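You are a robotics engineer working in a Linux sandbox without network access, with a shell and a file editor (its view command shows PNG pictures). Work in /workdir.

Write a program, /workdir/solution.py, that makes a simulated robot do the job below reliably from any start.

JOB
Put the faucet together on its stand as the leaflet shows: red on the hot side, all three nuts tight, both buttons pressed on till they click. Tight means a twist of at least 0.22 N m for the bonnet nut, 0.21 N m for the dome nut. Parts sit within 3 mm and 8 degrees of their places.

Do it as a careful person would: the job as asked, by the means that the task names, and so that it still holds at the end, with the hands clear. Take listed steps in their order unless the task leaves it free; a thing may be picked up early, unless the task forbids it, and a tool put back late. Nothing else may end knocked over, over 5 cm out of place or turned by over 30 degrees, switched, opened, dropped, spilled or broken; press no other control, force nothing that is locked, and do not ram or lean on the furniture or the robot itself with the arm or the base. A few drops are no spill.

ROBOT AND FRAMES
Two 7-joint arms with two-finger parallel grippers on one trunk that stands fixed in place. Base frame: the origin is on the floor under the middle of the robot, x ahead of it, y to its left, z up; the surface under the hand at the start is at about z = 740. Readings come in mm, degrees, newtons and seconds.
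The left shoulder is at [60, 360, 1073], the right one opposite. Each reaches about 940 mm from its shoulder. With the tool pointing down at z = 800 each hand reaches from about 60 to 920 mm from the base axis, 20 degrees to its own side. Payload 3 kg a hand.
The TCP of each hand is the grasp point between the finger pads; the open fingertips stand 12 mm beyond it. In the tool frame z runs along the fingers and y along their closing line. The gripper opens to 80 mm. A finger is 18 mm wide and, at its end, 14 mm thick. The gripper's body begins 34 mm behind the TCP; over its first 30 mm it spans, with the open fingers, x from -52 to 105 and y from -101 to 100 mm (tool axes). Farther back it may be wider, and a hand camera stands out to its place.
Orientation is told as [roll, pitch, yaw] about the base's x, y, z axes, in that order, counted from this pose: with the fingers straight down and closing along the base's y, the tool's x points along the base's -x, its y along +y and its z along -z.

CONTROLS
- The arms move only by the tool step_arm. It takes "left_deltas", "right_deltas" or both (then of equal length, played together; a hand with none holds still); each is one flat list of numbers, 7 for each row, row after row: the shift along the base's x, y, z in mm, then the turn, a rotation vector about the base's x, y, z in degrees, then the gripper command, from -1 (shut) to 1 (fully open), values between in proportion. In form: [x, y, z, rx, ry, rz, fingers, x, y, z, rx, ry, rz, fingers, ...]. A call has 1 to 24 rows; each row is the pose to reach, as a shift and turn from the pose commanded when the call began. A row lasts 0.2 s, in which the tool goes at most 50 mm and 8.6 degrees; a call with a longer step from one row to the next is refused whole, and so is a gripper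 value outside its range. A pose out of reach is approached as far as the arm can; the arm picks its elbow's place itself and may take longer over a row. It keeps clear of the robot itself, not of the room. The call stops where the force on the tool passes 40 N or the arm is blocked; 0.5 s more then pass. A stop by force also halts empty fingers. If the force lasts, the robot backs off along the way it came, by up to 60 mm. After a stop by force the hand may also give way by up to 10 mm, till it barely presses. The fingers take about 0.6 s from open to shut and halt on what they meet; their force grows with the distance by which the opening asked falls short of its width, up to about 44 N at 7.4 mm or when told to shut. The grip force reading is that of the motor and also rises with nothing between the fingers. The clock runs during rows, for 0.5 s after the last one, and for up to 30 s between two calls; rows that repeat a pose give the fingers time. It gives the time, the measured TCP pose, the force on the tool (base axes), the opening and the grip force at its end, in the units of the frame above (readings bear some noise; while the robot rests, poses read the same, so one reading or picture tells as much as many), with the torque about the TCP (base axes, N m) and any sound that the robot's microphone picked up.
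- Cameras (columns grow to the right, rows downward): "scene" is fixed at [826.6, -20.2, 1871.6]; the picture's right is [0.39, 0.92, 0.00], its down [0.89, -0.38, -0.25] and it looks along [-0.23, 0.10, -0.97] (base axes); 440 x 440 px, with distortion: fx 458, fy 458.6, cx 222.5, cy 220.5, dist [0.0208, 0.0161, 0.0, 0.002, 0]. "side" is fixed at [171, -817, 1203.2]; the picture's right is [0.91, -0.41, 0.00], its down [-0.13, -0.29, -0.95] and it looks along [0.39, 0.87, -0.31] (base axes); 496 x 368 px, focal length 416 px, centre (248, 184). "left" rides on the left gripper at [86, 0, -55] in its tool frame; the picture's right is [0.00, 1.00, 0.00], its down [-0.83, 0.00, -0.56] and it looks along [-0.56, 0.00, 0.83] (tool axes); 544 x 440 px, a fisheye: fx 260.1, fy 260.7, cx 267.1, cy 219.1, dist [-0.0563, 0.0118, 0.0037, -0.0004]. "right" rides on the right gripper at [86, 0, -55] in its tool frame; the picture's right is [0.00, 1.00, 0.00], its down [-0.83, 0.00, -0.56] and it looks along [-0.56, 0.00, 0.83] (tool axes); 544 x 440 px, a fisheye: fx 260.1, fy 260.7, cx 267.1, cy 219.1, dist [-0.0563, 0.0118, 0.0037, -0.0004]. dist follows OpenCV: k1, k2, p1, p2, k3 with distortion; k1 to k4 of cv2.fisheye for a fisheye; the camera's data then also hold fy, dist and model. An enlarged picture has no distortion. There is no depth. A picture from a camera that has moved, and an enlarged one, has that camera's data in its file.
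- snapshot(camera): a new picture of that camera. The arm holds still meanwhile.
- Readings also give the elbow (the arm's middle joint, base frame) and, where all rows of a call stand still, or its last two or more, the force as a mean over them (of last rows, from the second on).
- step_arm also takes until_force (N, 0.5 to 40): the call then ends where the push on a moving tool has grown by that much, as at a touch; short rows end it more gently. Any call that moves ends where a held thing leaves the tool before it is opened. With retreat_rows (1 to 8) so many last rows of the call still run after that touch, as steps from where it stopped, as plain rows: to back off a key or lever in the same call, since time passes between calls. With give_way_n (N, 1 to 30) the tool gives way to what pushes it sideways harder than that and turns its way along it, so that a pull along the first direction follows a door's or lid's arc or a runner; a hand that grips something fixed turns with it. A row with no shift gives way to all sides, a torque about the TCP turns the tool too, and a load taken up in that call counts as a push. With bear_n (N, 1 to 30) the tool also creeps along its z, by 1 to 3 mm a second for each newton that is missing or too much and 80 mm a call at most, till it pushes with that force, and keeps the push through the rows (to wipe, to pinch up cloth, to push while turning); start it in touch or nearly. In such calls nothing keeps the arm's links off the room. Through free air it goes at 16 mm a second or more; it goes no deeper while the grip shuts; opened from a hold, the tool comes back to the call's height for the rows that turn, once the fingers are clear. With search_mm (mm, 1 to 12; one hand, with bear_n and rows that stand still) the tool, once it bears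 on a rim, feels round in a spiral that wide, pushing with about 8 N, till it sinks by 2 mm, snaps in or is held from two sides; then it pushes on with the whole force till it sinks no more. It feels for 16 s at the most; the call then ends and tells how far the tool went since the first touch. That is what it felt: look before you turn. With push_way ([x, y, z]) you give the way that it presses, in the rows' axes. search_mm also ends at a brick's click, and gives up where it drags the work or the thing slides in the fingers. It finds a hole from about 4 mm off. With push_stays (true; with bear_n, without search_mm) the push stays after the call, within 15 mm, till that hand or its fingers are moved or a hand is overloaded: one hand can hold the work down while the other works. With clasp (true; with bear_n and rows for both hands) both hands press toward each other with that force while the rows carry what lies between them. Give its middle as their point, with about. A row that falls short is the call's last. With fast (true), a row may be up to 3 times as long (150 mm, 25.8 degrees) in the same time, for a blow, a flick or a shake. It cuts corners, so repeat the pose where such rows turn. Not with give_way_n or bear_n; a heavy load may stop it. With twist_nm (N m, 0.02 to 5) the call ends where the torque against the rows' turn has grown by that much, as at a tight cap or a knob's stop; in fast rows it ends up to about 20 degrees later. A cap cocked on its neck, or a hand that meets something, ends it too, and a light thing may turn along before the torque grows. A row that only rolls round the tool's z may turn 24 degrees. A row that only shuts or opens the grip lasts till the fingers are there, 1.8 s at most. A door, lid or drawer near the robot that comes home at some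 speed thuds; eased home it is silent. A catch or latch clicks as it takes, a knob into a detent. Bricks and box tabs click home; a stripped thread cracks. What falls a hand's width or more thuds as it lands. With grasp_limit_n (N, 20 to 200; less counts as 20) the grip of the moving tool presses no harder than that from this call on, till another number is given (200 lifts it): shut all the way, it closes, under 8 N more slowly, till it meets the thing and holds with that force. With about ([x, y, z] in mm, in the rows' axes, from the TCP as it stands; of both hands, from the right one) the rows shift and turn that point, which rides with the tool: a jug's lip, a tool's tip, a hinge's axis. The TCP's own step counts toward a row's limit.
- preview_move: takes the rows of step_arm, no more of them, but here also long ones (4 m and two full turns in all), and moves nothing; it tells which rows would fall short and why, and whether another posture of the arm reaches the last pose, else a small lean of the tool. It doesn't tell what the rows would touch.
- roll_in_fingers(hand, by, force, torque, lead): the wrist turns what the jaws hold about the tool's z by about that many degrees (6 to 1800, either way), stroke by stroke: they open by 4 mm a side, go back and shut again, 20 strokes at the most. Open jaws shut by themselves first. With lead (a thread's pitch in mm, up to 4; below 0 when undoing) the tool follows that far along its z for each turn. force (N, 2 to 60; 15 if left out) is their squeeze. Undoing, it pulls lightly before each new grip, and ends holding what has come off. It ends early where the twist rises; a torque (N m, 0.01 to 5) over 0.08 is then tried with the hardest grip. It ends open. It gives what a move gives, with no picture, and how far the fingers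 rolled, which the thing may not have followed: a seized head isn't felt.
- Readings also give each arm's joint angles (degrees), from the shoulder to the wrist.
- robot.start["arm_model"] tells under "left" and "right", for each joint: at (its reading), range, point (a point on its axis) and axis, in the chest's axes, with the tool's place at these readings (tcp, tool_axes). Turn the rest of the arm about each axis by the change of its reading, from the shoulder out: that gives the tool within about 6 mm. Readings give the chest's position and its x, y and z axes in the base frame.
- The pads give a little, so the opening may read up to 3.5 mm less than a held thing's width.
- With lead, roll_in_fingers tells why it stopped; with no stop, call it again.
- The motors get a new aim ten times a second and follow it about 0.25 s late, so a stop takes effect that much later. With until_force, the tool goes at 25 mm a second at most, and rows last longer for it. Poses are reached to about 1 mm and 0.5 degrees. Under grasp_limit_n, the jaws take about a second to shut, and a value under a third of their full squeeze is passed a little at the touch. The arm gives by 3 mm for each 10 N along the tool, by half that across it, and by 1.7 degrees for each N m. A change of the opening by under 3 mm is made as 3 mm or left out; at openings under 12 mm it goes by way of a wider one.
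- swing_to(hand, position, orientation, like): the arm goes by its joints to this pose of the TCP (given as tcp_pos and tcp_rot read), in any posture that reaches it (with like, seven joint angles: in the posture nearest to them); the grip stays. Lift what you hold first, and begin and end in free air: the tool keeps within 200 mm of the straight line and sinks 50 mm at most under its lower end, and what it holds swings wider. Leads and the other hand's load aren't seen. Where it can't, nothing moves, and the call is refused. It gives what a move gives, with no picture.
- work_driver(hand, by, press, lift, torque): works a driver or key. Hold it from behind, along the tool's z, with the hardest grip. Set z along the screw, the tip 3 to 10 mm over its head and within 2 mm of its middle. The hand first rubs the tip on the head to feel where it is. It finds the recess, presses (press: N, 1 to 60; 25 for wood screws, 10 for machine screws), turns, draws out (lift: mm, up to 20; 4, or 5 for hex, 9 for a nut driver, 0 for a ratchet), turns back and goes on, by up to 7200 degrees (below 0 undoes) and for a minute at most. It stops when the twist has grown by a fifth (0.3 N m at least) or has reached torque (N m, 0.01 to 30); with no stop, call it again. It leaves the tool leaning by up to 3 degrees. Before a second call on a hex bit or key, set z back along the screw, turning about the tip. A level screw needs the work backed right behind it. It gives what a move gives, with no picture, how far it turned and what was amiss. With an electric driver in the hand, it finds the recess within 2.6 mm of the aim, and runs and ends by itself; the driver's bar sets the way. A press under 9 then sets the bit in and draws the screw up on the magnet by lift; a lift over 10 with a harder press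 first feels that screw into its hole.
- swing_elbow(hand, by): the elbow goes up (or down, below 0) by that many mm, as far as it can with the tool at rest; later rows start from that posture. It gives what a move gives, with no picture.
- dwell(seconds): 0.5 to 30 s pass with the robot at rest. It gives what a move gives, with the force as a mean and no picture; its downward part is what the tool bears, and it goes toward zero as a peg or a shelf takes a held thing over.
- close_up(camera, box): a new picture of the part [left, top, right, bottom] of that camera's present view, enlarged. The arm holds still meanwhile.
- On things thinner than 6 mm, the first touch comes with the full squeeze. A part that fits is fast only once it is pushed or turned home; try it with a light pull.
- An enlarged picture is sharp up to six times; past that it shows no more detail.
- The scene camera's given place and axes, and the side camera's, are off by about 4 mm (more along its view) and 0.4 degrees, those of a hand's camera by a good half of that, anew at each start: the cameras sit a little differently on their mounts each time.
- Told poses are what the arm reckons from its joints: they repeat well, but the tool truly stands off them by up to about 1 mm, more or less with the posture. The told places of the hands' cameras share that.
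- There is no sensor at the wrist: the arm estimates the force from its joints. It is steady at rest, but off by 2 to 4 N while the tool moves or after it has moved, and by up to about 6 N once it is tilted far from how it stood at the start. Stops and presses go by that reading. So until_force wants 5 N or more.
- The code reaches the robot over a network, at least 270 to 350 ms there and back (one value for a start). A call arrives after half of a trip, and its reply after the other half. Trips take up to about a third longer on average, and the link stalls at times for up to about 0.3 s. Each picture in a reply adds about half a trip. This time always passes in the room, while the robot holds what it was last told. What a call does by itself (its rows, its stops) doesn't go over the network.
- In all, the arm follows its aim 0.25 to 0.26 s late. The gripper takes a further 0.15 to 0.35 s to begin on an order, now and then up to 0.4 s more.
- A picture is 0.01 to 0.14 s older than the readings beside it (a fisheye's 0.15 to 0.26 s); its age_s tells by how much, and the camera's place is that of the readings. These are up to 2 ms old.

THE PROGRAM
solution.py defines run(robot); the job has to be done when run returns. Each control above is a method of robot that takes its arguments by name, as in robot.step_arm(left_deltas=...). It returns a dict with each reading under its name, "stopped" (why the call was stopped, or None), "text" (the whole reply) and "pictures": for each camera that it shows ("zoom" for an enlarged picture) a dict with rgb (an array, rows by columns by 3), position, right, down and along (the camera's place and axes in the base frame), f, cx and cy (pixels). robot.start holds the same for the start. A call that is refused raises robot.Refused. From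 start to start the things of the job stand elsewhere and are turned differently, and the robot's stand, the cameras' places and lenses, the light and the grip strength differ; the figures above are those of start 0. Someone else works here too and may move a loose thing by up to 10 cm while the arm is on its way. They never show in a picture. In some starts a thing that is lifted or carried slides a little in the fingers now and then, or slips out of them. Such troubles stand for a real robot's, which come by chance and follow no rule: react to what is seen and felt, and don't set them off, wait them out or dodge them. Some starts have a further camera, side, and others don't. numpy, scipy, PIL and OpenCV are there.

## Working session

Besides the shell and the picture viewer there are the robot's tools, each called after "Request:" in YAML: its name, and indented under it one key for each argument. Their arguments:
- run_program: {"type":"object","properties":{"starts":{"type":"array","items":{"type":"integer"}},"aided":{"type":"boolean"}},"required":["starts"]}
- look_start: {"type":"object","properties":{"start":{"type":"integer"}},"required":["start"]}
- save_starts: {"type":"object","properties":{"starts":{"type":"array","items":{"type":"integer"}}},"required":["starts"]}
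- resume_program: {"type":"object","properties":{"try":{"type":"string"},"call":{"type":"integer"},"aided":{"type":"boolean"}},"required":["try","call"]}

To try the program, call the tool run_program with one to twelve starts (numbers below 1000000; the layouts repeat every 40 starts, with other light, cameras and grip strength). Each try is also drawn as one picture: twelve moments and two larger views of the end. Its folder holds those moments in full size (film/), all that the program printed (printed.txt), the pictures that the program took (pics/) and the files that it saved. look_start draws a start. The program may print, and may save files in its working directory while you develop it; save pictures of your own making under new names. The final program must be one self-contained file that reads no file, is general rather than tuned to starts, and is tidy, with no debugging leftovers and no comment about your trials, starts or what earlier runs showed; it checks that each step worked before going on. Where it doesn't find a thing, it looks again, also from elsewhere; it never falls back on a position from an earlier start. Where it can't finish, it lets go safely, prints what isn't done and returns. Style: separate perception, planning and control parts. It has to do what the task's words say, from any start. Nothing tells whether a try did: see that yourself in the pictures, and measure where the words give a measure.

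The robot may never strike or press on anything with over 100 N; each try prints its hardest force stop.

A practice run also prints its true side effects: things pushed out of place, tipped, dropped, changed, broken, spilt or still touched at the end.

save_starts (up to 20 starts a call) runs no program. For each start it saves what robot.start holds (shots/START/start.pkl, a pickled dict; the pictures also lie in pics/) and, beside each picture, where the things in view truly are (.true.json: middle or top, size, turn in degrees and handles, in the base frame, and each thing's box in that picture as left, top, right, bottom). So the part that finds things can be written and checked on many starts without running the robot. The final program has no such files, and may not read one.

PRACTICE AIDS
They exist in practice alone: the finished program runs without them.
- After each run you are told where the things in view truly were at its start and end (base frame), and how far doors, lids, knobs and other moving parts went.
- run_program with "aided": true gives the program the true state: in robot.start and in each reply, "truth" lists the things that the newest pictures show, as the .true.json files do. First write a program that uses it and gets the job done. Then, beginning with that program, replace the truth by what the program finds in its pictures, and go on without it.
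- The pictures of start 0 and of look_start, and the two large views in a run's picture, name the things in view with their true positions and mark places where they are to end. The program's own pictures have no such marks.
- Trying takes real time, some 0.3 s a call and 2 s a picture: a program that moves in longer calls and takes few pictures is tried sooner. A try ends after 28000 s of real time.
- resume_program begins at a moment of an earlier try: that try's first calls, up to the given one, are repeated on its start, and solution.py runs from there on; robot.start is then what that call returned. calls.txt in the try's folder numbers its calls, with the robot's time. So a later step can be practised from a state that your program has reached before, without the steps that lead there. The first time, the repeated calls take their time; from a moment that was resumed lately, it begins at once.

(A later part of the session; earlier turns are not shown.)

```bash
cd /workdir/dev; cat p4_planning.py
```

```text
# ======================================================================== planning

TRAVEL_Z = 890.0        # the hand and its load pass over everything on the table at this height
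MOST_STRETCH, EASY_STRETCH = 712.0, 660.0       # from the shoulder to the wrist
MOST_TWIST, EASY_TWIST = 150.0, 110.0           # of the last joint, from the middle of its range
LIGHT_PUSH, FIRM_PUSH = 10.0, 34.0

# Where each part is gripped: the height of the TCP over the part's foot, and the part's width there.
GRIPS = {GASKET: (11.5, 55), PLATE: (14, 55), SEAT: (17, 20), BONNET: (18, 35), DOME: (14.5, 28), SLEEVE: (31, 45),
         HANDLE: (18, 40), ROD: (110, 14.6), SPOUT: (42, 30),
         **{shape: (48, 8) for shape in CARTRIDGES.values()}, **{shape: (14, 22) for shape in BUTTONS.values()}}


class Reach:
    """What an arm can reach with its elbow up."""
    UPPER_ARM, FOREARM, WRIST_LINK, HAND = 327.0, 393.0, 88.0, 207.0

    def __init__(self, start, side):
        model = start['arm_model'][side]
        self.shoulder = np.array(start['chest position']) + np.array(model['point'][0]) @ start['chest axes']
        self.middle_twist = np.mean(model['range'][6]) * np.sign(np.dot(model['axis'][6], model['tool_axes'][2]) * -1)

    def posture(self, pose):
        """The stretch and the twist with which the arm holds the tool in a pose."""
        fingers = pose[:3, 2]
        wrist = flange = pose[:3, 3] - self.HAND * fingers
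        for _ in range(3):
            stretch, way = np.linalg.norm(wrist - self.shoulder), unit(wrist - self.shoulder)
            cosine = (self.FOREARM ** 2 + stretch ** 2 - self.UPPER_ARM ** 2) / (2 * self.FOREARM * stretch)
            forearm = turn(unit(np.cross(Z, way)) * (np.degrees(np.arccos(min(cosine, 1.0))) - 12)) @ way
            link = unit(forearm - (forearm @ fingers) * fingers)
            wrist = flange - self.WRIST_LINK * link
        twist = np.degrees(np.arctan2(np.cross(link, pose[:3, 0]) @ fingers, -link @ pose[:3, 0]))
        return np.linalg.norm(wrist - self.shoulder), wrap(twist - self.middle_twist)

    def cost(self, pose, room=0.0):
        """How awkward a pose is; infinite if it is out of reach or leaves less room than asked to twist."""
        stretch, twist = self.posture(pose)
        twist = abs(twist) + room
        if stretch > MOST_STRETCH or twist > MOST_TWIST:
            return np.inf
        return stretch / 600 + 3 * ramp(stretch, EASY_STRETCH, MOST_STRETCH) + \
            twist / 200 + 2 * ramp(twist, EASY_TWIST, MOST_TWIST)

    def route(self, start, goal, step=45.0):
        """Poses along the straight line to a goal that turn the way round which the last joint allows."""
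        first, last = start[:3, :3], goal[:3, :3]
        swing = rotvec_of(turn_between(first[:, 2], last[:, 2]))
        roll = rotvec_of(last @ (turn(swing) @ first).T) @ -last[:, 2]
        unrolled = self.posture(frame(goal[:3, 3], turn(swing) @ first))[1]
        drift = wrap(unrolled - self.posture(start)[1])
        wanted = self.posture(goal)[1] - self.posture(start)[1] - drift
        roll += 360 * round((wanted - roll) / 360) * (abs(roll) > 25)
        shift = goal[:3, 3] - start[:3, 3]
        count = int(np.ceil(max(1, np.linalg.norm(shift) / step, np.hypot(np.linalg.norm(swing), roll) / 8)))
        return [frame(start[:3, 3] + share * shift, turn(share * swing) @ first @ turn(-Z * share * roll))
                for share in np.arange(1, count + 1) / count]


@dataclass(eq=False)
class Grasp:
    pose: np.ndarray        # of the tool, in the part's frame
    width: float
    cost: float = 0.0
    play: float = 12.0      # how much wider than the part the fingers open

    @property
    def opening(self):
        return self.width + self.play


def tool_pose(position, yaw=0.0, lean=0.0):
    """The tool pointing down, then leaning about its closing line (above 0: the camera rises)."""
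    return frame(position, turn(Z * yaw) @ turn(Y * lean) @ TOOL_DOWN)


def plain_grasps(shape):
    """The grasps with which a part can be put in its place."""
    height, width = GRIPS[shape]
    if shape in (GASKET, PLATE):        # at the middle: held to one side, they wedge on the post
        return [Grasp(tool_pose((3.5, 0, height), yaw), width) for yaw in (90, -90)]
    if shape is SPOUT:                  # leaning away from the hand that holds the tube
        return [Grasp(tool_pose(Z * height, 180, -10), width)]
    return [Grasp(tool_pose(Z * height, yaw), width) for yaw in range(0, 360, 15)]


def tube_grasp(spout, index=3, share=0.63, way=1, roll=0):
    """From above on a lying spout's tube; with way 1 the camera is on the outlet's side."""
    up, tube = Y * np.sign(spout.pose[2, 1]), SPOUT.solids[index]
    axes = np.stack([way * tube.axis, np.cross(-up, way * tube.axis), -up], 1)
    middle = frame(tube.start + share * (tube.end - tube.start), axes @ turn(X * roll))
    return Grasp(middle @ frame(Z * -4), 2 * tube.radius, abs(roll) / 10 + (index == 4))


def carrying_grasps(thing):
    """All grasps with which a part can be taken from where it lies, leaning ones too."""
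    if thing.shape is SPOUT:
        upright_ones = [tube_grasp(thing, *spot, way, roll) for spot in ((2, 0.45), (2, 0.8), (3, 0.5), (4, 0.5))
                        for way in (1, -1) for roll in (0, 15, -15)]
        upright_ones += [Grasp(frame((0, 4 * up, 24.5), np.stack([way * up * X, way * Z, -up * Y], 1)), 49, 1.0)
                         for way in (1, -1) for up in [np.sign(thing.pose[2, 1])]]
    elif thing.shape in (GASKET, PLATE):
        height, width = GRIPS[thing.shape]
        upright_ones = [Grasp(tool_pose((3.5, y, height), yaw), width, abs(y) / 40)
                        for y in (-60, -48, -24, 0, 24, 48, 60) for yaw in (90, -90)]
        upright_ones += [Grasp(tool_pose((0, y, height + 1), yaw), 20.5, 3.0, 8.5)      # a finger in a big hole
                         for y in (72.5, -72.5) for yaw in (0, 180)]
    else:
        upright_ones = plain_grasps(thing.shape)
    grasps = []
    for grasp in upright_ones:
        for lean in (0, 12, -12, 20, -20, 28, -28, 36, -36, 44, -44):
            pad = frame(Z * (5 + abs(lean) / 12))
            pose = grasp.pose @ frame(Z * 6, turn(Y * lean)) @ inverse(pad) if lean else grasp.pose
            grasps.append(off_the_table(thing, replace(grasp, pose=pose, cost=grasp.cost + abs(lean) / 10)))
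    return [grasp for grasp in grasps if grasp]


def off_the_table(thing, grasp):
    """The grasp, drawn back as far as the fingertips need to stay off the table; none if that is too far."""
    tool, outer = thing.pose @ grasp.pose, grasp.opening / 2 + 12
    tips = carry(tool, [(x, y, FINGERTIP) for x in (9, -9) for y in (outer, -outer)])[:, 2].min()
    rise = max(0.0, TABLE_Z + 1 - tips)
    return replace(grasp, pose=shifted(grasp.pose, thing.pose[2, :3] * rise)) if rise < 6 else None


class Obstacles:
    """The things around a place, as points, also lowered: what comes from above has to pass them."""
    DROPS = (0, 12, 25, 50, 80, 120)

    def __init__(self, things, place, span=260):
        self.things, self.points, self.owners = things, np.zeros((0, 3)), np.zeros(0, int)
        for index, thing in enumerate(things):
            skin = thing.skin[np.linalg.norm(thing.skin[:, :2] - place[:2], axis=1) < span]
            if len(skin):
                points = np.vstack([skin - Z * drop for drop in self.DROPS])
                points = points[points[:, 2] > TABLE_Z]
                points = points[np.unique(np.rint(points / 3) @ [1, 1e3, 1e6], return_index=True)[1]]
                self.points = np.vstack([self.points, points])
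                self.owners = np.append(self.owners, np.full(len(points), index))

    def clearance(self, body, above=-np.inf):
        """How near a body comes to the points above a height (30 at most), and to which thing."""
        local = carry(inverse(body.pose), self.points)
        best, owner = 30.0, None
        for solid in body.shape.solids:
            low, high = solid.bounds
            near = np.all((local > low - best) & (local < high + best), 1) & (self.points[:, 2] > above)
            if near.any():
                distances = solid.distance(local[near])
                if distances.min() < best:
                    best, owner = distances.min(), self.things[self.owners[near][distances.argmin()]]
        return best, owner

    def hide(self, tool, point):
        """Whether something stands between the hand's camera and a point."""
        ray = point + np.linspace(0.1, 1, 25)[:, None] * (carry(tool, (86, 0, -55)) - point)
        return any(thing.distance(ray).min() < 0 for thing in self.things)


def crowding(clearance):
    return np.inf if clearance < 1.5 else 4 * ramp(-clearance, -12, -1.5) ** 2


def lowest_point(pose, opening):
    corners = np.vstack([np.stack(np.meshgrid(*np.transpose(solid.bounds)), -1).reshape(-1, 3)
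                         for solid in gripper(opening).solids[:-1]])
    return carry(pose, corners)[:, 2].min()


def rate_grasps(reach, thing, grasps, obstacles, enough=6):
    """The best of the grasps that are free and in reach, with their whole costs; also the things in the way."""
    costs = [grasp.cost + max(reach.cost(thing.pose @ grasp.pose),
                              reach.cost(at_height(thing.pose @ grasp.pose, TRAVEL_Z + 30))) for grasp in grasps]
    rated, blockers = [], []
    for index in np.argsort(costs):
        if costs[index] == np.inf or (len(rated) >= enough and costs[index] > rated[enough - 1].cost):
            break
        grasp = grasps[index]
        tool = thing.pose @ grasp.pose
        for play in (12, 5) if grasp.play == 12 else [grasp.play]:
            clearance, blocker = obstacles.clearance(Thing(gripper(grasp.width + play), tool))
            if clearance > 4:
                break
        if crowding(clearance) == np.inf:
            blockers.append(blocker)
        elif lowest_point(tool, grasp.width + play) > TABLE_Z - 1:
            cost = costs[index] + crowding(clearance) + (play < 12) + 2 * obstacles.hide(tool, tool[:3, 3] - Z * 5)
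            rated = sorted([*rated, Grasp(grasp.pose, grasp.width, cost, play)], key=lambda other: other.cost)
    return rated, blockers


def tool_cost(reach, tool, opening, obstacles, room=0.0):
    """How awkward it is to come down to a pose, and to twist by room degrees either way there."""
    cost = max(reach.cost(tool, room), reach.cost(shifted(tool, Z * 100), room))
    if cost == np.inf or lowest_point(tool, opening) < TABLE_Z - 1:
        return np.inf
    hands = [Thing(gripper(opening), shifted(tool, Z) @ frame(rotation=turn(Z * twist))) for twist in {-room, 0, room}]
    return cost + crowding(min(obstacles.clearance(hand)[0] for hand in hands) + 1.5)


def travel_height(tool, load=None):
    """The height of the TCP at which the hand, turned like this, and its load pass over everything."""
    lowest = lowest_point(tool, 40)
    if load is not None:
        lowest = min(lowest, carry(tool, load.skin)[:, 2].min())
    return TRAVEL_Z + tool[2, 3] - lowest


@dataclass(eq=False)
class Step:
    """A step of the leaflet. Heights are over the deck."""
    title: str
    shape: Shape
    place: tuple            # of the part's foot, in the stand's frame
    entry: float            # from this height down, its foot may touch the stand
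    caught: float           # below this height, it has found its way in
    release: float          # the hand takes it down to this height, or as far as it goes
    top: float              # the height of the face that is pressed once it is home
    straddle: float = 0.0   # the opening of the fingers that press it
    force: float = LIGHT_PUSH
    screwed: bool = False
    clicks: bool = False

    @property
    def part(self):
        return Thing(self.shape, frame(self.place))


def both_sides(title, shapes, foot, *numbers, **more):
    return [Step(f'{title} on the {side} side', shape, (0, y, foot), *numbers, **more)
            for side, y, shape in zip(('hot', 'cold'), (VALVE_Y, -VALVE_Y), shapes)]


STEPS = [
    Step('the gasket', GASKET, (0, 0, 0), 75, 72, 28.7, 3, 21, FIRM_PUSH),
    Step('the deck plate', PLATE, (0, 0, 3), 75, 28.8, 27, 13, 21),
    *both_sides('the valve seat', [SEAT] * 2, 4, 30, 28, 25, VALVE_TOP),
    *both_sides('the cartridge', CARTRIDGES.values(), 14, 30, 28.5, 12, 73, force=FIRM_PUSH),
    *both_sides('the bonnet nut', [BONNET] * 2, 21.5, 73, 29, 24, 37.5, 14, screwed=True),
    Step('the spout', SPOUT, (0, 0, 13.5), 75, 16.5, 11.5, 63, 14),
    Step('the dome nut', DOME, (0, 0, 63), 75, 74, 70, 81, screwed=True),
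    *both_sides('the trim sleeve', [SLEEVE] * 2, 13, 73, 17, 11, 43, 14),
    *both_sides('the handle', [HANDLE] * 2, 43, 73, 47, 41, 67, 14),
    *both_sides('the button', BUTTONS.values(), 68, 73, 72, 66.5, 79, force=FIRM_PUSH, clicks=True),
    Step('the lift rod', ROD, (ROD_X, 0, -12), 32, -8, -14, 104),
]


@dataclass(eq=False)
class Errand:
    """A hand takes a part with a grasp."""
    cost: float
    side: str
    thing: Thing
    grasp: Grasp


def cheapest(options):
    """Of (cost, ...) entries the one that costs least; an infinite cost if there is none."""
    return min(options, key=lambda option: option[0], default=(np.inf, None))


def opposite(side):
    return 'right' if side == 'left' else 'left'


class Planner:
    """Chooses hands, grasps and poses from what is known of the scene."""

    def __init__(self, scene, reaches):
        self.scene, self.reaches = scene, reaches

    def obstacles(self, side, place, without=None, more=()):
        return Obstacles([*self.scene.things(side, without), *more], place)

    def grasps(self, side, thing, grasps, more=()):
        return rate_grasps(self.reaches[side], thing, grasps, self.obstacles(side, thing.position, thing, more))

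    def goal(self, side, step, grasp, thing=None):
        """(cost, pose) in which a hand best brings a part to its place."""
        stand = self.scene.stand[side]
        goals = [stand @ frame((*step.place[:2], max(step.release, step.place[2])))]
        if step.shape.period < 360:
            own = heading(-grasp.pose[:3, 0])
            goals = [goals[0] @ frame(rotation=turn(Z * (yaw - own))) for yaw in range(0, 360, 30)]
        obstacles = Obstacles(self.scene.things(side, thing, STEPS.index(step)), goals[0][:3, 3])
        return cheapest([(tool_cost(self.reaches[side], goal @ grasp.pose, grasp.width + 7, obstacles, 45 * step.screwed)
                          + 2 * obstacles.hide(goal @ grasp.pose, goal[:3, 3] + Z * step.shape.height), goal)
                         for goal in goals])

    def meeting(self, side, grasp):
        """(cost, pose) in which a hand that holds the spout's tube best offers the hub to the other hand."""
        outward, up = (1 if side == 'left' else -1), -np.sign(grasp.pose[1, 2])
        axes = np.stack([up * outward * X, up * unit((0, outward, 1)), unit((0, -outward, 1))], 1)
        poses = [frame((x, 0, 1010), turn(Z * yaw) @ axes) @ frame((40, 0, -40))
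                 for x in (500, 560) for yaw in range(-30, 31, 15)]
        taking = plain_grasps(SPOUT)[0].pose
        return cheapest([(self.reaches[side].cost(pose @ grasp.pose) + self.reaches[opposite(side)].cost(pose @ taking),
                          pose) for pose in poses])

    def fetching(self, step):
        """The best errand that gets a step's part to its place, if there is one."""
        errands = []
        for thing in [thing for thing in self.scene.loose if thing.shape is step.shape]:
            for side in self.reaches:
                if thing.shape is SPOUT:
                    for grasp in self.grasps(side, thing, [tube_grasp(thing)])[0]:
                        rest = self.meeting(side, grasp)[0] + self.goal(opposite(side), step, plain_grasps(SPOUT)[0], thing)[0]
                        errands.append(Errand(grasp.cost + rest, side, thing, grasp))
                    continue
                grasps = carrying_grasps(thing) if thing.shape is ROD else plain_grasps(thing.shape)
                for grasp in self.grasps(side, thing, grasps)[0][:1 if thing.shape.period < 360 and thing.shape is not ROD else 6]:
                    errands.append(Errand(grasp.cost + self.goal(side, step, grasp, thing)[0], side, thing, grasp))
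        return min((errand for errand in errands if errand.cost < np.inf), key=lambda errand: errand.cost, default=None)

    def finished_faucet(self, side):
        return [Thing(step.shape, self.scene.stand[side] @ step.part.pose) for step in STEPS if step.shape is not ROD]

    def free_spots(self, side, thing):
        """Places near the robot with room for a part and a hand, the best first."""
        others = [*self.scene.things(side, thing), *self.finished_faucet(side)]
        taken = cKDTree(np.vstack([other.skin[:, :2] for other in others]))
        spots = np.stack(np.meshgrid(np.arange(390, 640, 20), np.arange(-400, 401, 20), [TABLE_Z]), -1).reshape(-1, 3)
        room = taken.query(spots[:, :2])[0] - np.linalg.norm((thing.shape.skin - thing.shape.middle)[:, :2], axis=1).max()
        costs = np.abs(spots[:, 1]) / 200 + spots[:, 0] / 400 - np.minimum(room, 70) / 25
        useful = (room > 15) & (np.linalg.norm(spots - thing.middle, axis=1) > 60)
        return spots[useful][np.argsort(costs[useful])]

    def resting_place(self, side, thing, grasp):
        """(cost, pose) in which a hand best sets a part down."""
        shape = thing.shape
        if shape is ROD:
            socket = next(other.pose for other in self.scene.furniture if other.shape is HOLDER) @ frame(ROD_SOCKET)
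            poses = [socket @ frame(rotation=turn(Z * yaw)) for yaw in range(0, 360, 30)]
            return cheapest([(self.reaches[side].cost(pose @ grasp.pose), pose) for pose in poses])
        rest = max(shape.rests, key=lambda pose: pose[2, :3] @ thing.pose[2, :3])
        rest = shifted(rest, -carry(rest, shape.middle) * (X + Y))
        for spot in self.free_spots(side, thing)[:12]:
            obstacles = self.obstacles(side, spot, thing)
            poses = [frame(spot, turn(Z * yaw)) @ rest
                     for yaw in (range(-60, 61, 30) if shape is SPOUT else range(0, 360, 30))]
            best = cheapest([(tool_cost(self.reaches[side], pose @ grasp.pose, grasp.opening, obstacles), pose)
                             for pose in poses])
            if best[0] < np.inf:
                return best
        return np.inf, None

    def shifting(self, things, depth=2):
        """The best errand that moves one of the things to a free spot, or else one of those in their way."""
        errands, blockers = [], []
        for thing in things:
            for side in self.reaches:
                grasps, in_the_way = self.grasps(side, thing, carrying_grasps(thing))
                blockers += in_the_way
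                for grasp in grasps * (thing.shape is not ROD):
                    cost = self.resting_place(side, thing, grasp)[0]
                    if cost < np.inf:
                        errands.append(Errand(grasp.cost + cost, side, thing, grasp))
                        break
        blockers = [thing for thing in self.scene.loose if thing in blockers and thing.shape not in (ROD, GASKET)]
        if not errands and blockers and depth:
            return self.shifting(blockers, depth - 1)
        return min(errands, key=lambda errand: errand.cost, default=None)

    def shut_in(self):
        """The loose parts that the spout would keep the hands from."""
        return [thing for thing in self.scene.loose if thing.shape not in (SPOUT, ROD)
                and np.linalg.norm(thing.position - self.scene.stand['right'][:3, 3]) < 260
                and not any(self.grasps(side, thing, plain_grasps(thing.shape), self.finished_faucet(side))[0]
                            for side in self.reaches)]

    def way_out(self, side, thing):
        """The least level shift that takes a lying part out from under the deck's edge."""
        stand = self.scene.stand[side]
        skin, (low, high) = carry(inverse(stand), thing.skin), STAND.solids[0].bounds
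        skin = skin[skin[:, 2] < low[2]]
        shifts = [length * way for length in range(0, 60, 3) for way in (X, -X, Y, -Y)]
        return next((stand[:3, :3] @ shift for shift in shifts
                     if not np.all((skin + shift > low - 2.5)[:, :2] & (skin + shift < high + 2.5)[:, :2], 1).any()), 0 * X)

    def screwing(self, step):
        """(cost, side, pose) in which a hand best holds a nut that is home, in the middle of a stroke."""
        grasp = plain_grasps(step.shape)[0]
        goals = {side: self.goal(side, step, grasp) for side in self.reaches}
        return cheapest([(cost, side, at_height(goal, self.scene.stand[side][2, 3] + step.place[2]) @ grasp.pose)
                         for side, (cost, goal) in goals.items()])

    def pressing(self, step):
        """(cost, side, pose) in which a hand's fingertips best press on a part that is home."""
        options = []
        for side, reach in self.reaches.items():
            spot = self.scene.stand[side] @ frame((*step.place[:2], step.top))
            if step.shape in (GASKET, PLATE):       # leaning, so that the hand's body clears the post
                tools = [spot @ tool_pose(0 * Z, yaw, 45) @ frame((9, 0, -FINGERTIP)) for yaw in (180, 165, 195, 0, 15, -15)]
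                obstacles = Obstacles(self.scene.furniture + self.scene.loose, spot[:3, 3])
            else:
                tools = [spot @ tool_pose(Z * FINGERTIP, yaw) for yaw in range(0, 360, 30)]
                obstacles = Obstacles([thing for thing in self.scene.things(side)
                                       if thing.shape is STAND and step.place[1] or apart(thing.pose, spot) > 10], spot[:3, 3])
            options += [(tool_cost(reach, tool, step.straddle, obstacles) + index / 100, side, tool)
                        for index, tool in enumerate(tools)]
        return cheapest(options)
```

```bash
cd /workdir/dev; cat p5_control.py harness.py build.py
```

```text
# ========================================================================= control

MOST_ROWS = 24
GIVE_PER_TORQUE = 1.7       # degrees for each N m


class Trouble(Exception):
    """Something didn't go as it should."""


class Link:
    """The robot, with its newest readings."""

    def __init__(self, robot):
        self.robot, self.readings = robot, dict(robot.start)
        self.clicks = 0         # how many it has heard

    def call(self, name, **arguments):
        try:
            reply = getattr(self.robot, name)(**arguments)
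        except self.robot.Refused as refusal:
            raise Trouble(f'{name} was refused: {refusal}') from refusal
        self.readings.update(reply)
        self.clicks += any(line.startswith('heard') and ('snap' in line or 'click' in line)
                           for line in reply['text'].splitlines())
        return reply


class Arm:
    """One arm with its gripper and its camera."""

    def __init__(self, link, side):
        self.link, self.side = link, side
        self.outward = 1 if side == 'left' else -1
        self.reach, self.camera = Reach(link.readings, side), Camera()
        self.aim = self.pose            # the pose last asked for
        self.commanded = self.pose      # the pose that the robot counts its rows from
        self.fingers = 1.0              # the gripper's command
        self.load, self.width = None, 0.0       # the thing in the fingers, in the tool frame, and its width there
        picture = link.readings['pictures'][side]
        self.lens = {key: picture[key] for key in ('f', 'cx', 'cy', 'dist')}
        self.picture_size = np.array(picture['rgb'].shape[1::-1])
        self.eye = inverse(self.pose) @ pose_of_picture(picture)

    def reading(self, name):
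        return np.array(self.link.readings[f'{self.side}_{name}'])

    @property
    def pose(self):
        angles = Rotation.from_euler('xyz', self.reading('tcp_rot'), degrees=True)
        return frame(self.reading('tcp_pos'), angles.as_matrix() @ TOOL_DOWN)

    @property
    def opening(self):
        return float(self.reading('opening'))

    @property
    def hand(self):
        return Thing(gripper(self.opening), self.pose)

    @property
    def held(self):
        return Thing(self.load.shape, self.pose @ self.load.pose)

    def rows(self, poses):
        origin = self.commanded
        return [float(number) for pose in poses for number in
                (*(pose - origin)[:3, 3], *rotvec_of(pose[:3, :3] @ origin[:3, :3].T), self.fingers)]

    def follow(self, poses, **options):
        """Go through the poses, a row each; tells why the arm stopped, if it did."""
        for first in range(0, len(poses), MOST_ROWS - 4):
            part = poses[first:first + MOST_ROWS - 4]
            reply = self.link.call('step_arm', **{f'{self.side}_deltas': self.rows(part)}, **options)
            self.aim = self.commanded = self.pose if reply['stopped'] else part[-1]
            if reply['stopped']:
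                return reply['stopped']
        return None

    def move(self, *goals, step=45.0):
        """Go straight to each goal in turn, through free air."""
        poses = [self.aim]
        for goal in goals:
            poses += self.reach.route(poses[-1], goal, step)
        stopped = self.follow(poses[1:])
        shift, twist = (self.pose - goals[-1])[:3, 3], rotvec_of(self.pose[:3, :3] @ goals[-1][:3, :3].T)
        if stopped or np.linalg.norm(shift) > 4 or np.linalg.norm(twist) > 3:
            raise Trouble(f'the {self.side} arm fell short of a pose ({stopped or "out of reach"}) {shift} {twist}')
        self.commanded = frame(self.aim[:3, 3] + 0.6 * shift, turn(0.6 * twist) @ self.aim[:3, :3])

    def travel(self, goal, step=45.0):
        """Go up, over everything on the table, and down to a goal."""
        height = max(travel_height(self.aim, self.load), travel_height(goal, self.load))
        way = [at_height(self.aim, height)] * bool(self.aim[2, 3] < height) + \
              [at_height(goal, height)] * bool(goal[2, 3] < height)
        self.move(*way, goal, step=step)

    def park(self):
        rest = tool_pose((380, 520 * self.outward, 1060))
        if np.linalg.norm(self.aim - rest) > 10:
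            self.travel(rest)

    def feel(self, shift, force=8.0, step=2.0):
        """Move by a shift till something is touched; tells whether something was."""
        start = self.aim
        stopped = self.follow(self.reach.route(start, shifted(start, shift), step), until_force=force)
        if stopped and 'line' in stopped:
            way = unit(shift)
            self.aim = self.commanded = shifted(start, way * (way @ (self.pose - start)[:3, 3]))
        return bool(stopped)

    def drive(self, tool, force):
        """Push the tool straight down to a pose, as far as a force takes it; tells how far it fell short."""
        rest = self.reading('force')[2]
        for _ in range(int((self.pose - tool)[2, 3] / 8) + 8):
            miss, spare = (tool - self.pose)[:3, 3], force - (self.reading('force')[2] - rest)
            if miss[2] > -0.5 or spare < 1:
                break
            depth = max(miss[2], -10 if spare > 5 else -0.4 * spare)
            if self.feel(np.append(np.clip(0.7 * miss[:2], -0.8, 0.8), depth), max(5.0, spare), 1.5):
                break
        log('    drive', (self.pose - tool)[:3, 3], self.reading('force'))
        self.relax()
        return (self.pose - tool)[2, 3]

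    def relax(self):
        """Stop pushing."""
        if np.linalg.norm((self.pose - self.aim)[:3, 3]) > 1:
            self.follow([frame(self.pose[:3, 3], self.aim[:3, :3])])

    def twist(self):
        """How hard a turn about the tool's z is resisted: by the torque, and by how far the arm gives."""
        lag = rotvec_of(self.pose[:3, :3].T @ self.aim[:3, :3])[2]
        return (-self.reading('wrist_torque') @ self.pose[:3, 2] + lag / GIVE_PER_TORQUE) / 2

    def set_opening(self, width):
        """The fingers go to this opening during the next move."""
        self.fingers = float(np.clip(width / 40 - 1, -1, 1))

    def open(self, width):
        self.set_opening(width)
        self.load = None
        self.follow([self.aim])

    def shut(self, force=200.0):
        self.set_opening(0)
        self.follow([self.aim], grasp_limit_n=force)

    def grip(self, thing, width):
        """Shut the fingers on a thing."""
        self.shut()
        self.width = width
        if not self.holds():
            raise Trouble(f'the fingers missed the {thing.shape.name}')

    def holds(self):
        return self.fingers == -1 and self.width - 4.5 < self.opening < self.width + 2.5

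    def rise(self):
        """Go straight up to where the hand is clear of everything."""
        self.relax()
        height = travel_height(self.aim, self.load)
        if self.aim[2, 3] < height:
            self.move(at_height(self.aim, height), step=20)

    def close_up(self, box):
        box = np.clip(np.rint(box), 0, np.tile(self.picture_size, 2)).astype(int)
        reply = self.link.call('close_up', camera=self.side, box=box.tolist())
        return View(reply['pictures']['zoom'], self.camera, self.hand)

    def look(self, point, span):
        """A view of what lies within a span of a point."""
        ray = carry(inverse(self.pose @ self.eye), point)
        angle = np.arctan2(np.hypot(*ray[:2]), ray[2])
        bent = angle * (1 + np.dot(self.lens['dist'], angle ** np.array([2, 4, 6, 8])))
        centre = np.array([self.lens['cx'], self.lens['cy']]) + self.lens['f'] * bent * unit(ray[:2])
        half = self.lens['f'] * np.clip(np.arctan2(span, np.linalg.norm(ray)), 0.15, 0.7)
        centre = np.clip(centre, half, self.picture_size - half)
        return self.close_up([*(centre - half), *(centre + half)])



# ---- dev harness
import pickle, io, base64, zlib, time
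from PIL import Image
np.set_printoptions(precision=2, suppress=True, linewidth=200)
SHAPES = {s.name: s for s in [STAND, ROD, HOLDER, RACK, LEAFLET, *LOOSE_PARTS]}
class Counted:
    def __init__(s, robot, n=0): s.r, s.n, s.start, s.Refused, s.last = robot, n, robot.start, robot.Refused, robot.start
    def __getattr__(s, k):
        def f(**a):
            s.n += 1; r = getattr(s.r, k)(**a); s.last = r
            for t in r.get('truth', []): pass
            if 'sound' in r.get('text', '').lower() or 'click' in r.get('text', '') or 'thud' in r.get('text', ''): print('   [%d] heard:' % s.n, extra(r))
            return r
        return f
def extra(r):
    return ' | '.join(l[:260] for l in r['text'].split('\n') if not l.startswith(('clock', 'left_', 'right_', 'chest', 'left joints', 'right joints')))
ROBOT = None; SHOWN = [0]
def fmt(a):
    if isinstance(a, Thing): return '%s@%s y%.1f t%.1f s%.2f' % (a.shape.name, a.position.round(1), heading(a.pose[:, 0]), tilt_of(a.pose), a.score)
    if isinstance(a, (float, np.floating)): return '%.2f' % a
    return str(a)
def log(*a, show=None):
    print('[%d]' % ROBOT.n, *map(fmt, a))
    if show:
        view, things = show[:2]; im = view.rgb.astype(np.uint8).copy()
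        for t in things:
            for u in Trace(view, t, show[2] if len(show) > 2 else ()).pixels: cv2.circle(im, tuple((u * 16).astype(int).tolist()), 12, (255, 0, 255), -1, cv2.LINE_AA, 4)
        Image.fromarray(im).save('v%03d.jpg' % ROBOT.n, quality=88)
class P(pickle.Pickler):
    def persistent_id(s, o):
        if isinstance(o, Shape): return o.name
        if isinstance(o, Link): return 'link'
        if isinstance(o, type) and o.__module__ == Link.__module__: return 'class ' + o.__name__
class U(pickle.Unpickler):
    def persistent_load(s, k): return s.link if k == 'link' else globals()[k[6:]] if k.startswith('class ') else SHAPES[k]
def save(job, name, **more):
    with open('ck_%s_%d.pkl' % (name, ROBOT.n), 'wb') as f: P(f).dump((ROBOT.n, {k: v for k, v in job.__dict__.items() if k != 'views'}, more))
    print('[%d] checkpoint %s' % (ROBOT.n, name))
def begin(robot):
    global ROBOT
    ROBOT = Counted(robot)
    if not CHECKPOINT: return Job(ROBOT), {}
    u = U(io.BytesIO(base64.b64decode(CHECKPOINT))); u.link = Link(ROBOT); n, d, more = u.load()
    ROBOT.n = n; job = Job.__new__(Job); job.__dict__.update(d)
    job.planner = Planner(job.scene, {a.side: a.reach for a in job.arms})
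    for a in job.arms: a.__dict__.setdefault('commanded', a.aim); a.__dict__.setdefault('width', 0)
    job.__dict__.setdefault('surveys', 1)
    return job, more
def state(arm, tag=''):
    r = ROBOT.last
    print('[%d]' % ROBOT.n, tag, 'F', arm.reading('force'), 'T', arm.reading('wrist_torque'), 'o', arm.opening, extra(r).replace("the force on the tool changed by as much as was asked; the commanded pose now lies on the row's line, as far along as the tool got", 'F'))
def side(job, name=None, half=70, up=35):
    p = SIDE; c = job.scene.stand['right'][:3, 3] + Z * up; q = carry(inverse(pose_of_picture(p)), c); u = np.array([p['cx'], p['cy']]) + p['f'] * q[:2] / q[2]; h = p['f'] * half / q[2]
    r = ROBOT.close_up(camera='side', box=[int(x) for x in (*(u - h), *(u + h))]); Image.fromarray(r['pictures']['zoom']['rgb']).save('s%03d.jpg' % ROBOT.n, quality=88)
    print('[%d] side' % ROBOT.n, [(t['name'], t['centre'], t['yaw'], t['tilt'], t['foot_top_z']) for t in r.get('truth', []) if (name is None or name in t['name']) and np.hypot(t['centre'][0] - c[0], t['centre'][1] - c[1]) < 70])
SIDE = dict(position=np.array([171, -817, 1203.2]), right=np.array([0.91, -0.41, 0.00]), down=np.array([-0.13, -0.29, -0.95]), along=np.array([0.39, 0.87, -0.31]), f=416, cx=248, cy=184)
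def rel(job, arm, t=''):
    r = inverse(job.scene.stand[arm.side]) @ (arm.held.pose if arm.load else arm.pose)
    state(arm, '%s h %s y%.1f' % (t, r[:3, 3], heading(r[:, 0])))
def go(job, arm, d, r=(0, 0, 0), **kw):
    arm.link.call('step_arm', **{arm.side + '_deltas': [float(v) for k in (.33, .66, 1, 1, 1) for v in (*(k * np.array(d)), *(k * np.array(r)), arm.fingers)]}, **kw); rel(job, arm, str(d))
    arm.aim = arm.commanded = frame(arm.commanded[:3, 3] + d, turn(np.array(r, float)) @ arm.commanded[:3, :3])
    if ROBOT.last['stopped']: arm.aim = arm.commanded = arm.pose

def fetch(job, step):
    arm = job.fetch(step); goal = job.hover(arm, step); job.align(arm, goal, step.entry + 1.5); return arm, goal
def leave(job, arm, step):
    arm.open(GRIPS[step.shape][1] + 7); side(job, step.shape.name.split()[-1]); arm.move(shifted(arm.aim, Z * 70)); job.scene.built.append(step.part)
def near(arm, name, r=12):
    return [(t['centre'][2], t['yaw']) for t in ROBOT.last.get('truth', []) if name in t['name'] and np.hypot(*(t['centre'] - arm.pose[:3, 3])[:2]) < r]
TRUE = {'gasket': 'deck gasket', 'spout': 'faucet spout', 'handle': 'faucet handle', 'red button': 'red index button', 'blue button': 'blue index button'}
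def error(th):
    c = [t for t in ROBOT.last.get('truth', []) if t['name'] == TRUE.get(th.shape.name, th.shape.name)]
    if not c: return ''
    lo, hi = th.shape.skin.min(0), th.shape.skin.max(0); m = carry(th.pose, (lo + hi) / 2); t = min(c, key=lambda t: np.linalg.norm(m - t['centre'])); d = m - t['centre']
    return '%s %s tilt %s' % ('ERR' if np.linalg.norm(d) > 3 and th.shape is not SPOUT else 'err', d.round(1), t['tilt'])
def check(job, step):
    if not job.scene.stand: return ''
    if step is None: return extra(ROBOT.last)[:300]
    return error(Thing(step.shape, job.scene.stand['right'] @ step.part.pose))
def resume(job):
    done = len(job.scene.built)
    try:
        for step in STEPS[done:]:
            job.attempt(job.carry_out, step); done += 1; save(job, 'step%d' % done)
    except Trouble as trouble: print('Giving up', trouble)
    job.attempt(job.withdraw); print('done', done)
import glob,sys,base64
d='/workdir/dev/'
src=''.join(open(f).read().rstrip()+'\n\n\n' for f in sorted(glob.glob(d+'p[0-9]_*.py')))
ck=''
if len(sys.argv)>2:
    f=glob.glob('/workdir/runs/%s_*/ck_%s_*.pkl'%(sys.argv[2],sys.argv[3]))[0]; print(f)
    ck=base64.b64encode(open(f,'rb').read()).decode()
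open('/workdir/solution.py','w').write(src+open(d+'harness.py').read()+'CHECKPOINT=%r\n'%ck+open(d+sys.argv[1]).read())
```

```bash
cd /workdir/dev; cat p6_job.py; cat t16.py mkscenes.py
```

```text
# ============================================================================= job

MOST_TRIES = 6
HOME = 2.3                  # a part that is no farther than this from its place is home
THREAD_PITCH = 1.5
TIGHT, TWIST_NOISE = 0.22, 0.07
SEARCH = [0 * X] + [turn(Z * angle) @ X * radius for radius in (1.2, 2.4) for angle in (0, 180, 90, 270)]


def is_tight(twists):
    """Whether the last readings of a nut's twist lie, beyond doubt, above what it needs."""
    free = min(np.median(twists), 0.1)
    return any(np.mean(twists[-count:]) - free > TIGHT + 3 * TWIST_NOISE / np.sqrt(count)
               for count in (2, 3, 6, 12) if count <= len(twists))


class Job:
    def __init__(self, robot):
        self.link = Link(robot)
        self.arms = [Arm(self.link, side) for side in ('left', 'right')]
        self.scene, self.surveys, self.clicks_before = Scene(), 0, 0
        self.planner = Planner(self.scene, {arm.side: arm.reach for arm in self.arms})

    def arm(self, side):
        return self.arms[side == 'right']

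    def other(self, arm):
        return self.arms[arm is self.arms[0]]

    # ---- looking

    def sweep(self, arm):
        """Views from above of the arm's half of the table."""
        self.other(arm).park()
        views = []
        ahead, aside = ((0, 0), (-50, 70), (20, -70))[self.surveys % 3]
        for x, y, lean in ((500, 430, 12), (740, 430, 0), (720, 140, 0), (500, 140, 12)):
            arm.travel(tool_pose((x + ahead, (y + aside) * arm.outward, 1060), lean=lean))
            views.append(arm.look(carry(arm.pose, (38, 0, 125)), 102))
        arm.camera.table_colour = np.median([view.rgb[::4, ::4] for view in views], axis=(0, 1, 2))
        return views

    def calibrate(self, arm, guess):
        """Learn where the stand is for this hand, and how its camera sits, from six views."""
        self.other(arm).park()
        views = []
        for x, y, z, yaw in ((-50, 0, 190, 0), (40, 0, 130, 0), (0, -20, 130, 90), (0, 50, 190, 90),
                             (-40, 0, 130, 175), (20, 20, 190, 175)):
            pose = tool_pose(guess.position + (x, y * arm.outward, z), -yaw * arm.outward)
            if arm.reach.cost(pose) < np.inf:
                arm.travel(pose)
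                views.append(arm.look(guess.position, 125))
        slid = [slide_onto_edges(about_middle(guess, turn(Z * yaw)), views, grid(X, Y, 8, 1)) for yaw in range(-4, 5, 2)]
        stand = fit(max(slid, key=lambda thing: thing.score), views, [5, 5, 0, 0, 0, 3], reach=6, camera=arm.camera)
        log('calibrated', arm.side, stand, len(views))
        if stand.score < 0.45:
            raise Trouble('the stand was not seen clearly')
        self.scene.stand[arm.side] = stand.pose

    def survey(self):
        views = [view for arm in self.arms for view in self.sweep(arm)]
        self.surveys += 1
        if len(self.scene.stand) < 2:
            guesses = Mosaic(views).candidates(STAND, 1)
            if not guesses:
                raise Trouble('the stand was not found')
            for arm in self.arms[::-1]:
                self.calibrate(arm, guesses[0])
        self.scene.loose = []
        self.scene.take_stock('right', Mosaic(views))
        log('survey; missing', [shape.name for shape in self.scene.missing()], len(self.scene.furniture))

    def locate(self, arm, thing, views):
        """Refit a lying part to close views."""
        others = self.scene.around(arm.side, thing)
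        if thing.shape is ROD:
            found = fit(thing, views, [1.5, 1.5, 0, 2, 2, 0], others, reach=4)
        else:
            found = max(refit(thing, views, others), settle(variants(thing), views, others, 4),
                        key=lambda fitted: fitted.score)
        0 and log('  locate', found, 'moved', found.position - thing.position)
        if found.score < 0.3:
            raise Trouble(f'the {thing.shape.name} is not where it was')
        thing.pose = found.pose

    def measure_load(self, arm):
        """Refit the part in the fingers: as it was gripped or slid straight down, unless it has clearly moved more."""
        held = arm.held
        view = arm.look(carry(arm.pose, Z * 15), 45) if held.shape is SPOUT else arm.look(held.middle, held.shape.span)
        found = fit(held, [view], [0.1, 0.5, 1.5, 0, 0, 0], pivot=arm.pose)
        free = fit(found, [view], [1.5, 0.3, 1.5, 0.5, 4, 0.5], pivot=arm.pose)
        log('  in hand', found, 'shift', (inverse(arm.pose) @ found.pose - arm.load.pose)[:3, 3], 'free', free.score, error(found), show=(view, [found]))
        if free.score > found.score + 0.15 or held.shape.leans:
            found = free
        arm.load = Thing(held.shape, inverse(arm.pose) @ found.pose, found.score)

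    # ---- taking and setting down

    def close_on(self, arm, thing, grasp):
        """Grip a thing, which the fingers centre between them."""
        arm.grip(thing, grasp.width)
        load = inverse(arm.pose) @ thing.pose
        load[1, 3] -= carry(load, grasp.pose[:3, 3])[1] if thing.shape.leans else load[1, 3]
        arm.load = Thing(thing.shape, load)
        log('  gripped', arm.opening, arm.reading('gripper_force'))
        self.measure_load(arm)

    def pick(self, errand):
        """Take a part from where it lies; gives the arm that holds it."""
        arm, thing, grasp = self.arm(errand.side), errand.thing, errand.grasp
        planned, tool = thing.pose, thing.pose @ grasp.pose
        log('pick', thing, arm.side, 'yaw %.0f lean %.0f cost' % (heading(-tool[:3, 0]), 180 - tilt_of(tool)), errand.cost)

        def sight(views):
            views = [*views, arm.look(thing.middle, thing.shape.span)]
            self.locate(arm, thing, views)
            now = thing.pose @ grasp.pose if thing.shape.leans else shifted(tool, (thing.pose - planned)[:3, 3])
            if apart(now, tool) > 5 or np.linalg.norm(rotvec_of(now[:3, :3] @ tool[:3, :3].T)) > 10:
                raise Trouble(f'the {thing.shape.name} has moved')
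            return views, now

        self.other(arm).park()
        arm.set_opening(grasp.opening)
        arm.travel(at_height(tool, travel_height(tool)))
        self.scene.review(arm.side, arm.look(thing.middle, 130))
        if thing not in self.scene.loose:
            raise Trouble(f'the {thing.shape.name} is not where it was')
        views, aim = sight([])
        drop = max(thing.skin[:, 2].max() - lowest_point(aim, grasp.opening), 0) + 6
        arm.move(shifted(aim, Z * (drop + 15)), shifted(aim, Z * drop))
        views, aim = sight(views)
        arm.move(shifted(aim, Z * drop))
        if arm.feel(-Z * drop, 12, 4) and arm.pose[2, 3] > aim[2, 3] + 2.5:
            raise Trouble(f'the fingers met something beside the {thing.shape.name}')
        if not thing.shape.leans:
            sight(views)
        self.scene.loose.remove(thing)
        self.close_on(arm, thing, grasp)
        way_out = self.planner.way_out(arm.side, thing)
        if way_out.any():
            arm.move(shifted(arm.aim, Z * 2), shifted(arm.aim, Z * 2 + way_out), step=8)
        arm.move(shifted(arm.aim, Z * 30), step=15)
        return arm

    def set_down(self, arm):
        """Put the held part on a free spot of the table."""
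        self.measure_load(arm)
        width = arm.opening + 2
        cost, pose = self.planner.resting_place(arm.side, arm.held, Grasp(inverse(arm.load.pose), width))
        if cost == np.inf:
            raise Trouble(f'there is no room for the {arm.load.shape.name}')
        log('set down at', pose[:3, 3])
        arm.travel(shifted(pose, Z * 60) @ inverse(arm.load.pose))
        self.measure_load(arm)
        tool = pose @ inverse(arm.load.pose)
        arm.move(shifted(tool, Z * 8), step=20)
        arm.drive(shifted(tool, -Z * 3), 6)
        self.scene.loose.append(Thing(arm.load.shape, pose))
        arm.open(width + 10)
        arm.move(shifted(arm.aim, Z * 60), step=20)

    def hand_over(self, giver):
        """Pass the spout, held by its tube, to the other hand, which takes it by the hub; gives that arm."""
        taker, grasp = self.other(giver), plain_grasps(SPOUT)[0]
        self.measure_load(giver)
        cost, pose = self.planner.meeting(giver.side, Grasp(inverse(giver.load.pose), giver.opening))
        if cost == np.inf:
            raise Trouble('the hands can not meet')
        giver.travel(pose @ inverse(giver.load.pose))
        self.measure_load(giver)
        spout, views = giver.held, []
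        taker.set_opening(grasp.opening)
        for distance in (90, 35):
            taker.travel(spout.pose @ grasp.pose @ frame(-Z * distance))
            views.append(taker.look(carry(spout.pose, (-20, 0, 30)), 70))
            spout = fit(spout, views, [2, 2, 2, 2, 2, 2], [giver.hand], 4)
            log('  offered', spout, (inverse(giver.held.pose) @ spout.pose)[:3, 3], show=(views[-1], [spout], [giver.hand]))
        if spout.score < 0.3:
            raise Trouble('the spout was not seen in the other hand')
        tool = spout.pose @ grasp.pose
        taker.move(tool @ frame(-Z * 30), tool, step=10)
        taker.grip(spout, grasp.width)
        giver.open(giver.opening + 14)
        giver.move(giver.aim @ frame(-Z * 70), step=20)
        self.close_on(taker, spout, grasp)
        giver.park()
        return taker

    def fetch(self, step):
        """Take a step's part so that it can be put in its place; gives the arm that holds it."""
        if step.shape not in [thing.shape for thing in self.scene.loose]:
            self.survey()
        for _ in range(6):
            shut_in = self.planner.shut_in() if step.shape is SPOUT else []
            errand = self.planner.shifting(shut_in)
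            if errand is None:
                errand = self.planner.fetching(step)
                if errand:
                    arm = self.pick(errand)
                    return self.hand_over(arm) if step.shape is SPOUT else arm
                errand = self.planner.shifting([thing for thing in self.scene.loose if thing.shape is step.shape])
            if errand is None:
                break
            self.set_down(self.pick(errand))
        raise Trouble(f'no hand can take the {step.shape.name}')

    # ---- putting on

    def height(self, arm):
        """Of the held part's foot over the deck."""
        return arm.held.position[2] - self.scene.stand[arm.side][2, 3]

    def tool_for(self, arm, goal, height):
        """The tool's pose that holds the part over its goal, with its foot at a height over the deck."""
        return at_height(goal, self.scene.stand[arm.side][2, 3] + height) @ inverse(arm.load.pose)

    def align(self, arm, goal, height):
        tool = self.tool_for(arm, goal, height)
        for _ in range(5):
            arm.move(shifted(tool, Z * 4), tool, step=4)
            if apart(arm.held.pose, goal) < 0.35:
                break
        log('  aligned', _, (arm.pose - tool)[:3, 3], rotvec_of((inverse(goal) @ arm.held.pose)[:3, :3]))

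    def sink(self, arm, goal, height, force):
        """Push the held part down to a height, as far as a force takes it; tells the height that it got to."""
        return height + arm.drive(self.tool_for(arm, goal, height), force)

    def hover(self, arm, step):
        """Carry the held part over its place and check it there; gives its goal."""
        cost, goal = self.planner.goal(arm.side, step, Grasp(inverse(arm.load.pose), arm.opening))
        if cost == np.inf:
            raise Trouble(f'the {step.shape.name} is held so that it can not be put on')
        tool = self.tool_for(arm, goal, step.entry + 10)
        if apart(arm.aim, tool) < 10:
            arm.move(at_height(arm.aim, tool[2, 3]), tool, step=15)
        else:
            arm.travel(tool)
        self.measure_load(arm)
        return goal

    def put_on(self, arm, step):
        """Lower the held part into its place, feeling round for the way in, and let go of it there."""
        for offset in SEARCH:
            goal = shifted(self.hover(arm, step), offset)
            self.align(arm, goal, step.entry + 1.5)
            depth = max(step.caught - 3, step.release)
            height = self.sink(arm, goal, depth, LIGHT_PUSH)
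            if step.caught < height < step.entry - 4:
                height = self.sink(arm, goal, depth, 2 * LIGHT_PUSH)
            log('  sank to', height, offset)
            if height < step.caught:
                break
        else:
            raise Trouble(f'{step.title} does not go in')
        height = self.sink(arm, goal, step.release, step.force)
        log('  released at', height, 'clicks', self.link.clicks)
        self.scene.built.append(step.part)
        arm.open(arm.opening + 9)
        arm.rise()
        return height

    def press(self, step, height, force):
        """Press with the fingertips on a part whose foot is below a height; tells how far it is from home."""
        cost, *plan = self.planner.pressing(step)
        if cost == np.inf:
            raise Trouble(f'there is no room to press {step.title}')
        arm, tool = self.arm(plan[0]), plan[1]
        self.other(arm).park()
        arm.set_opening(step.straddle)
        arm.travel(shifted(tool, Z * 75))
        arm.move(shifted(tool, Z * (height - step.place[2] + 8)), step=15)
        proud = arm.drive(shifted(tool, -Z * 4), force) - 4
        arm.rise()
        log('  pressed', step.title, arm.side, proud, 'clicks', self.link.clicks, check(self, step))
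        return proud

    def screw(self, step, proud):
        """Turn a nut down from so far above its place, a quarter turn at a time, till it is tight."""
        cost, *plan = self.planner.screwing(step)
        if cost == np.inf:
            raise Trouble(f'there is no room to turn {step.title}')
        arm, home = self.arm(plan[0]), plan[1]
        width, twists, thread = GRIPS[step.shape][1], [], proud * 360 / THREAD_PITCH

        def at(turned, angle):
            left = max(thread - turned - angle, 0) * THREAD_PITCH / 360
            return shifted(home, Z * left) @ frame(rotation=turn(Z * (angle - 45)))

        self.other(arm).park()
        arm.set_opening(width + 9)
        arm.travel(shifted(at(0, 45), Z * 50))
        if arm.feel(-Z * 50, 12, 4):
            raise Trouble(f'the fingers met something beside {step.title}')
        for turned in range(0, int(thread) + 900, 90):
            arm.move(at(turned, 0))
            arm.grip(step.part, width)
            stride, mark = 7.5 if turned > thread - 330 else 45, len(twists)
            for angle in np.arange(stride, 91, stride):
                arm.follow([at(turned, angle - back) for back in np.arange(stride - 7.5, -1, -7.5)])
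                twists.append(arm.twist())
                if is_tight(twists):
                    break
            arm.open(width + 9)
            if is_tight(twists):
                log('  tight', turned + angle, 'of', thread, np.array(twists[-8:]), np.median(twists), np.std(twists[:-4]))
                arm.move(at(turned, 45))
                arm.rise()
                return
        log('  twists', np.array(twists))
        raise Trouble(f'{step.title} does not get tight')

    # ---- the whole job

    def carry_out(self, step):
        """Do a step, or what is left of it, and check it."""
        height = step.entry
        if len(self.scene.built) == STEPS.index(step):
            self.clicks_before = self.link.clicks
            height = self.put_on(self.fetch(step), step)
        proud = self.press(step, height, step.force)
        if step.screwed and -HOME < proud < step.caught - step.place[2] + 1:
            self.screw(step, proud)
            proud = self.press(step, height, step.force)
        if proud > HOME:
            proud = self.press(step, height, FIRM_PUSH)
        if abs(proud) > HOME:
            self.scene.built.pop()
            if proud > 0:
                self.scene.loose.append(Thing(step.shape, shifted(self.scene.stand['right'] @ step.part.pose, Z * proud)))
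            raise Trouble(f'{step.title} is not home')
        if step.clicks and self.link.clicks == self.clicks_before:
            raise Trouble(f'{step.title} has not clicked')

    def free_hands(self):
        """Set down what the hands hold and take them up into free air."""
        for arm in self.arms:
            if arm.load is not None and not arm.holds():
                arm.load = None
            if arm.load is None and arm.opening < 75:
                arm.open(arm.opening + 5)
            arm.rise()
        for arm in self.arms:
            if arm.load is not None:
                self.set_down(arm)

    def attempt(self, action, *arguments):
        """Try an action till it works, freeing the hands and looking for lost parts after each trouble."""
        for tries in range(MOST_TRIES):
            try:
                if tries:
                    self.free_hands()
                    if self.scene.stand and self.scene.missing():
                        self.survey()
                return action(*arguments)
            except Trouble as trouble:
                print(f'Trouble: {trouble}.')
                log('TROUBLE', check(self, None))
        raise Trouble(f'{MOST_TRIES} tries were not enough')

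    def assemble(self):
        """Tells which steps are left undone."""
        done = 0
        try:
            self.attempt(self.survey)
            for step in STEPS:
                self.attempt(self.carry_out, step)
                done += 1
                save(self, 'step%d' % done)
        except Trouble as trouble:
            print(f'Giving up: {trouble}.')
        return STEPS[done:]

    def withdraw(self):
        self.free_hands()
        for arm in self.arms:
            arm.park()


def run(robot):
    job = Job(robot)
    undone = job.assemble()
    try:
        job.attempt(job.withdraw)
    except Trouble:
        print('The hands are not clear.')
    print('Not done: ' + ', '.join(step.title for step in undone) if undone else 'The faucet is put together.')
from off import *
import time,sys
job,_=ck('031','cartridges')
SC=pickle.load(open('scenes.pkl','rb'))
def desc(e):
    tool=e.thing.pose@e.grasp.pose
    return '%s %s c%.1f y%.0f l%.0f'%(e.thing.shape.name,e.side[0],e.cost,heading(-tool[:3,0]),180-tilt_of(tool))
for s in map(int,sys.argv[1:]):
    st,fu,lo=SC[s]; S=Scene(); S.stand={'left':st,'right':st}; S.furniture=[Thing(SHAPES[n],p) for n,p in fu]; S.loose=[Thing(SHAPES[n],p) for n,p in lo]
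    P=Planner(S,{a.side:a.reach for a in job.arms}); out=[]; t0=time.time()
    for step in STEPS:
        ok=False
        for _ in range(5):
            e=P.shifting(P.shut_in() if step.shape is SPOUT else [])
            if e is None:
                e=P.fetching(step)
                if e: ok=True; break
                e=P.shifting([x for x in S.loose if x.shape is step.shape])
            if e is None: break
            c,pose=P.resting_place(e.side,e.thing,e.grasp); out.append('shift(%s ->%s)'%(desc(e),pose[:2,3].round())); e.thing.pose=pose
        if not ok:
            out.append('FAIL '+step.title); S.loose.remove(next(x for x in S.loose if x.shape is step.shape))
        else:
            S.loose.remove(e.thing)
            if e.cost>8: out.append('hard(%s)'%desc(e))
        S.built.append(step.part)
        if P.pressing(step)[0]>8 or step.screwed and P.screwing(step)[0]>9: out.append('nopress(%s)'%step.title)
    print(s,st[:2,3].round(),'%.0fs'%(time.time()-t0),'; '.join(out),flush=True)
from off import *
import sys
out={}
for s in data.STARTS:
    idx,T,st=data.scene(s); V=[e['view'] for e in idx if e['tag']=='survey']
    S=Scene(); S.stand={'left':st.pose,'right':st.pose}; S.take_stock('right',Mosaic(V))
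    out[s]=(st.pose,[(t.shape.name,t.pose) for t in S.furniture],[(t.shape.name,t.pose) for t in S.loose])
    print(s,len(S.furniture),len(S.loose),flush=True)
job,_=ck('012','survey'); S=job.scene
out[0]=(S.stand['right'],[(t.shape.name,t.pose) for t in S.furniture],[(t.shape.name,t.pose) for t in S.loose])
pickle.dump(out,open('scenes.pkl','wb'))
```

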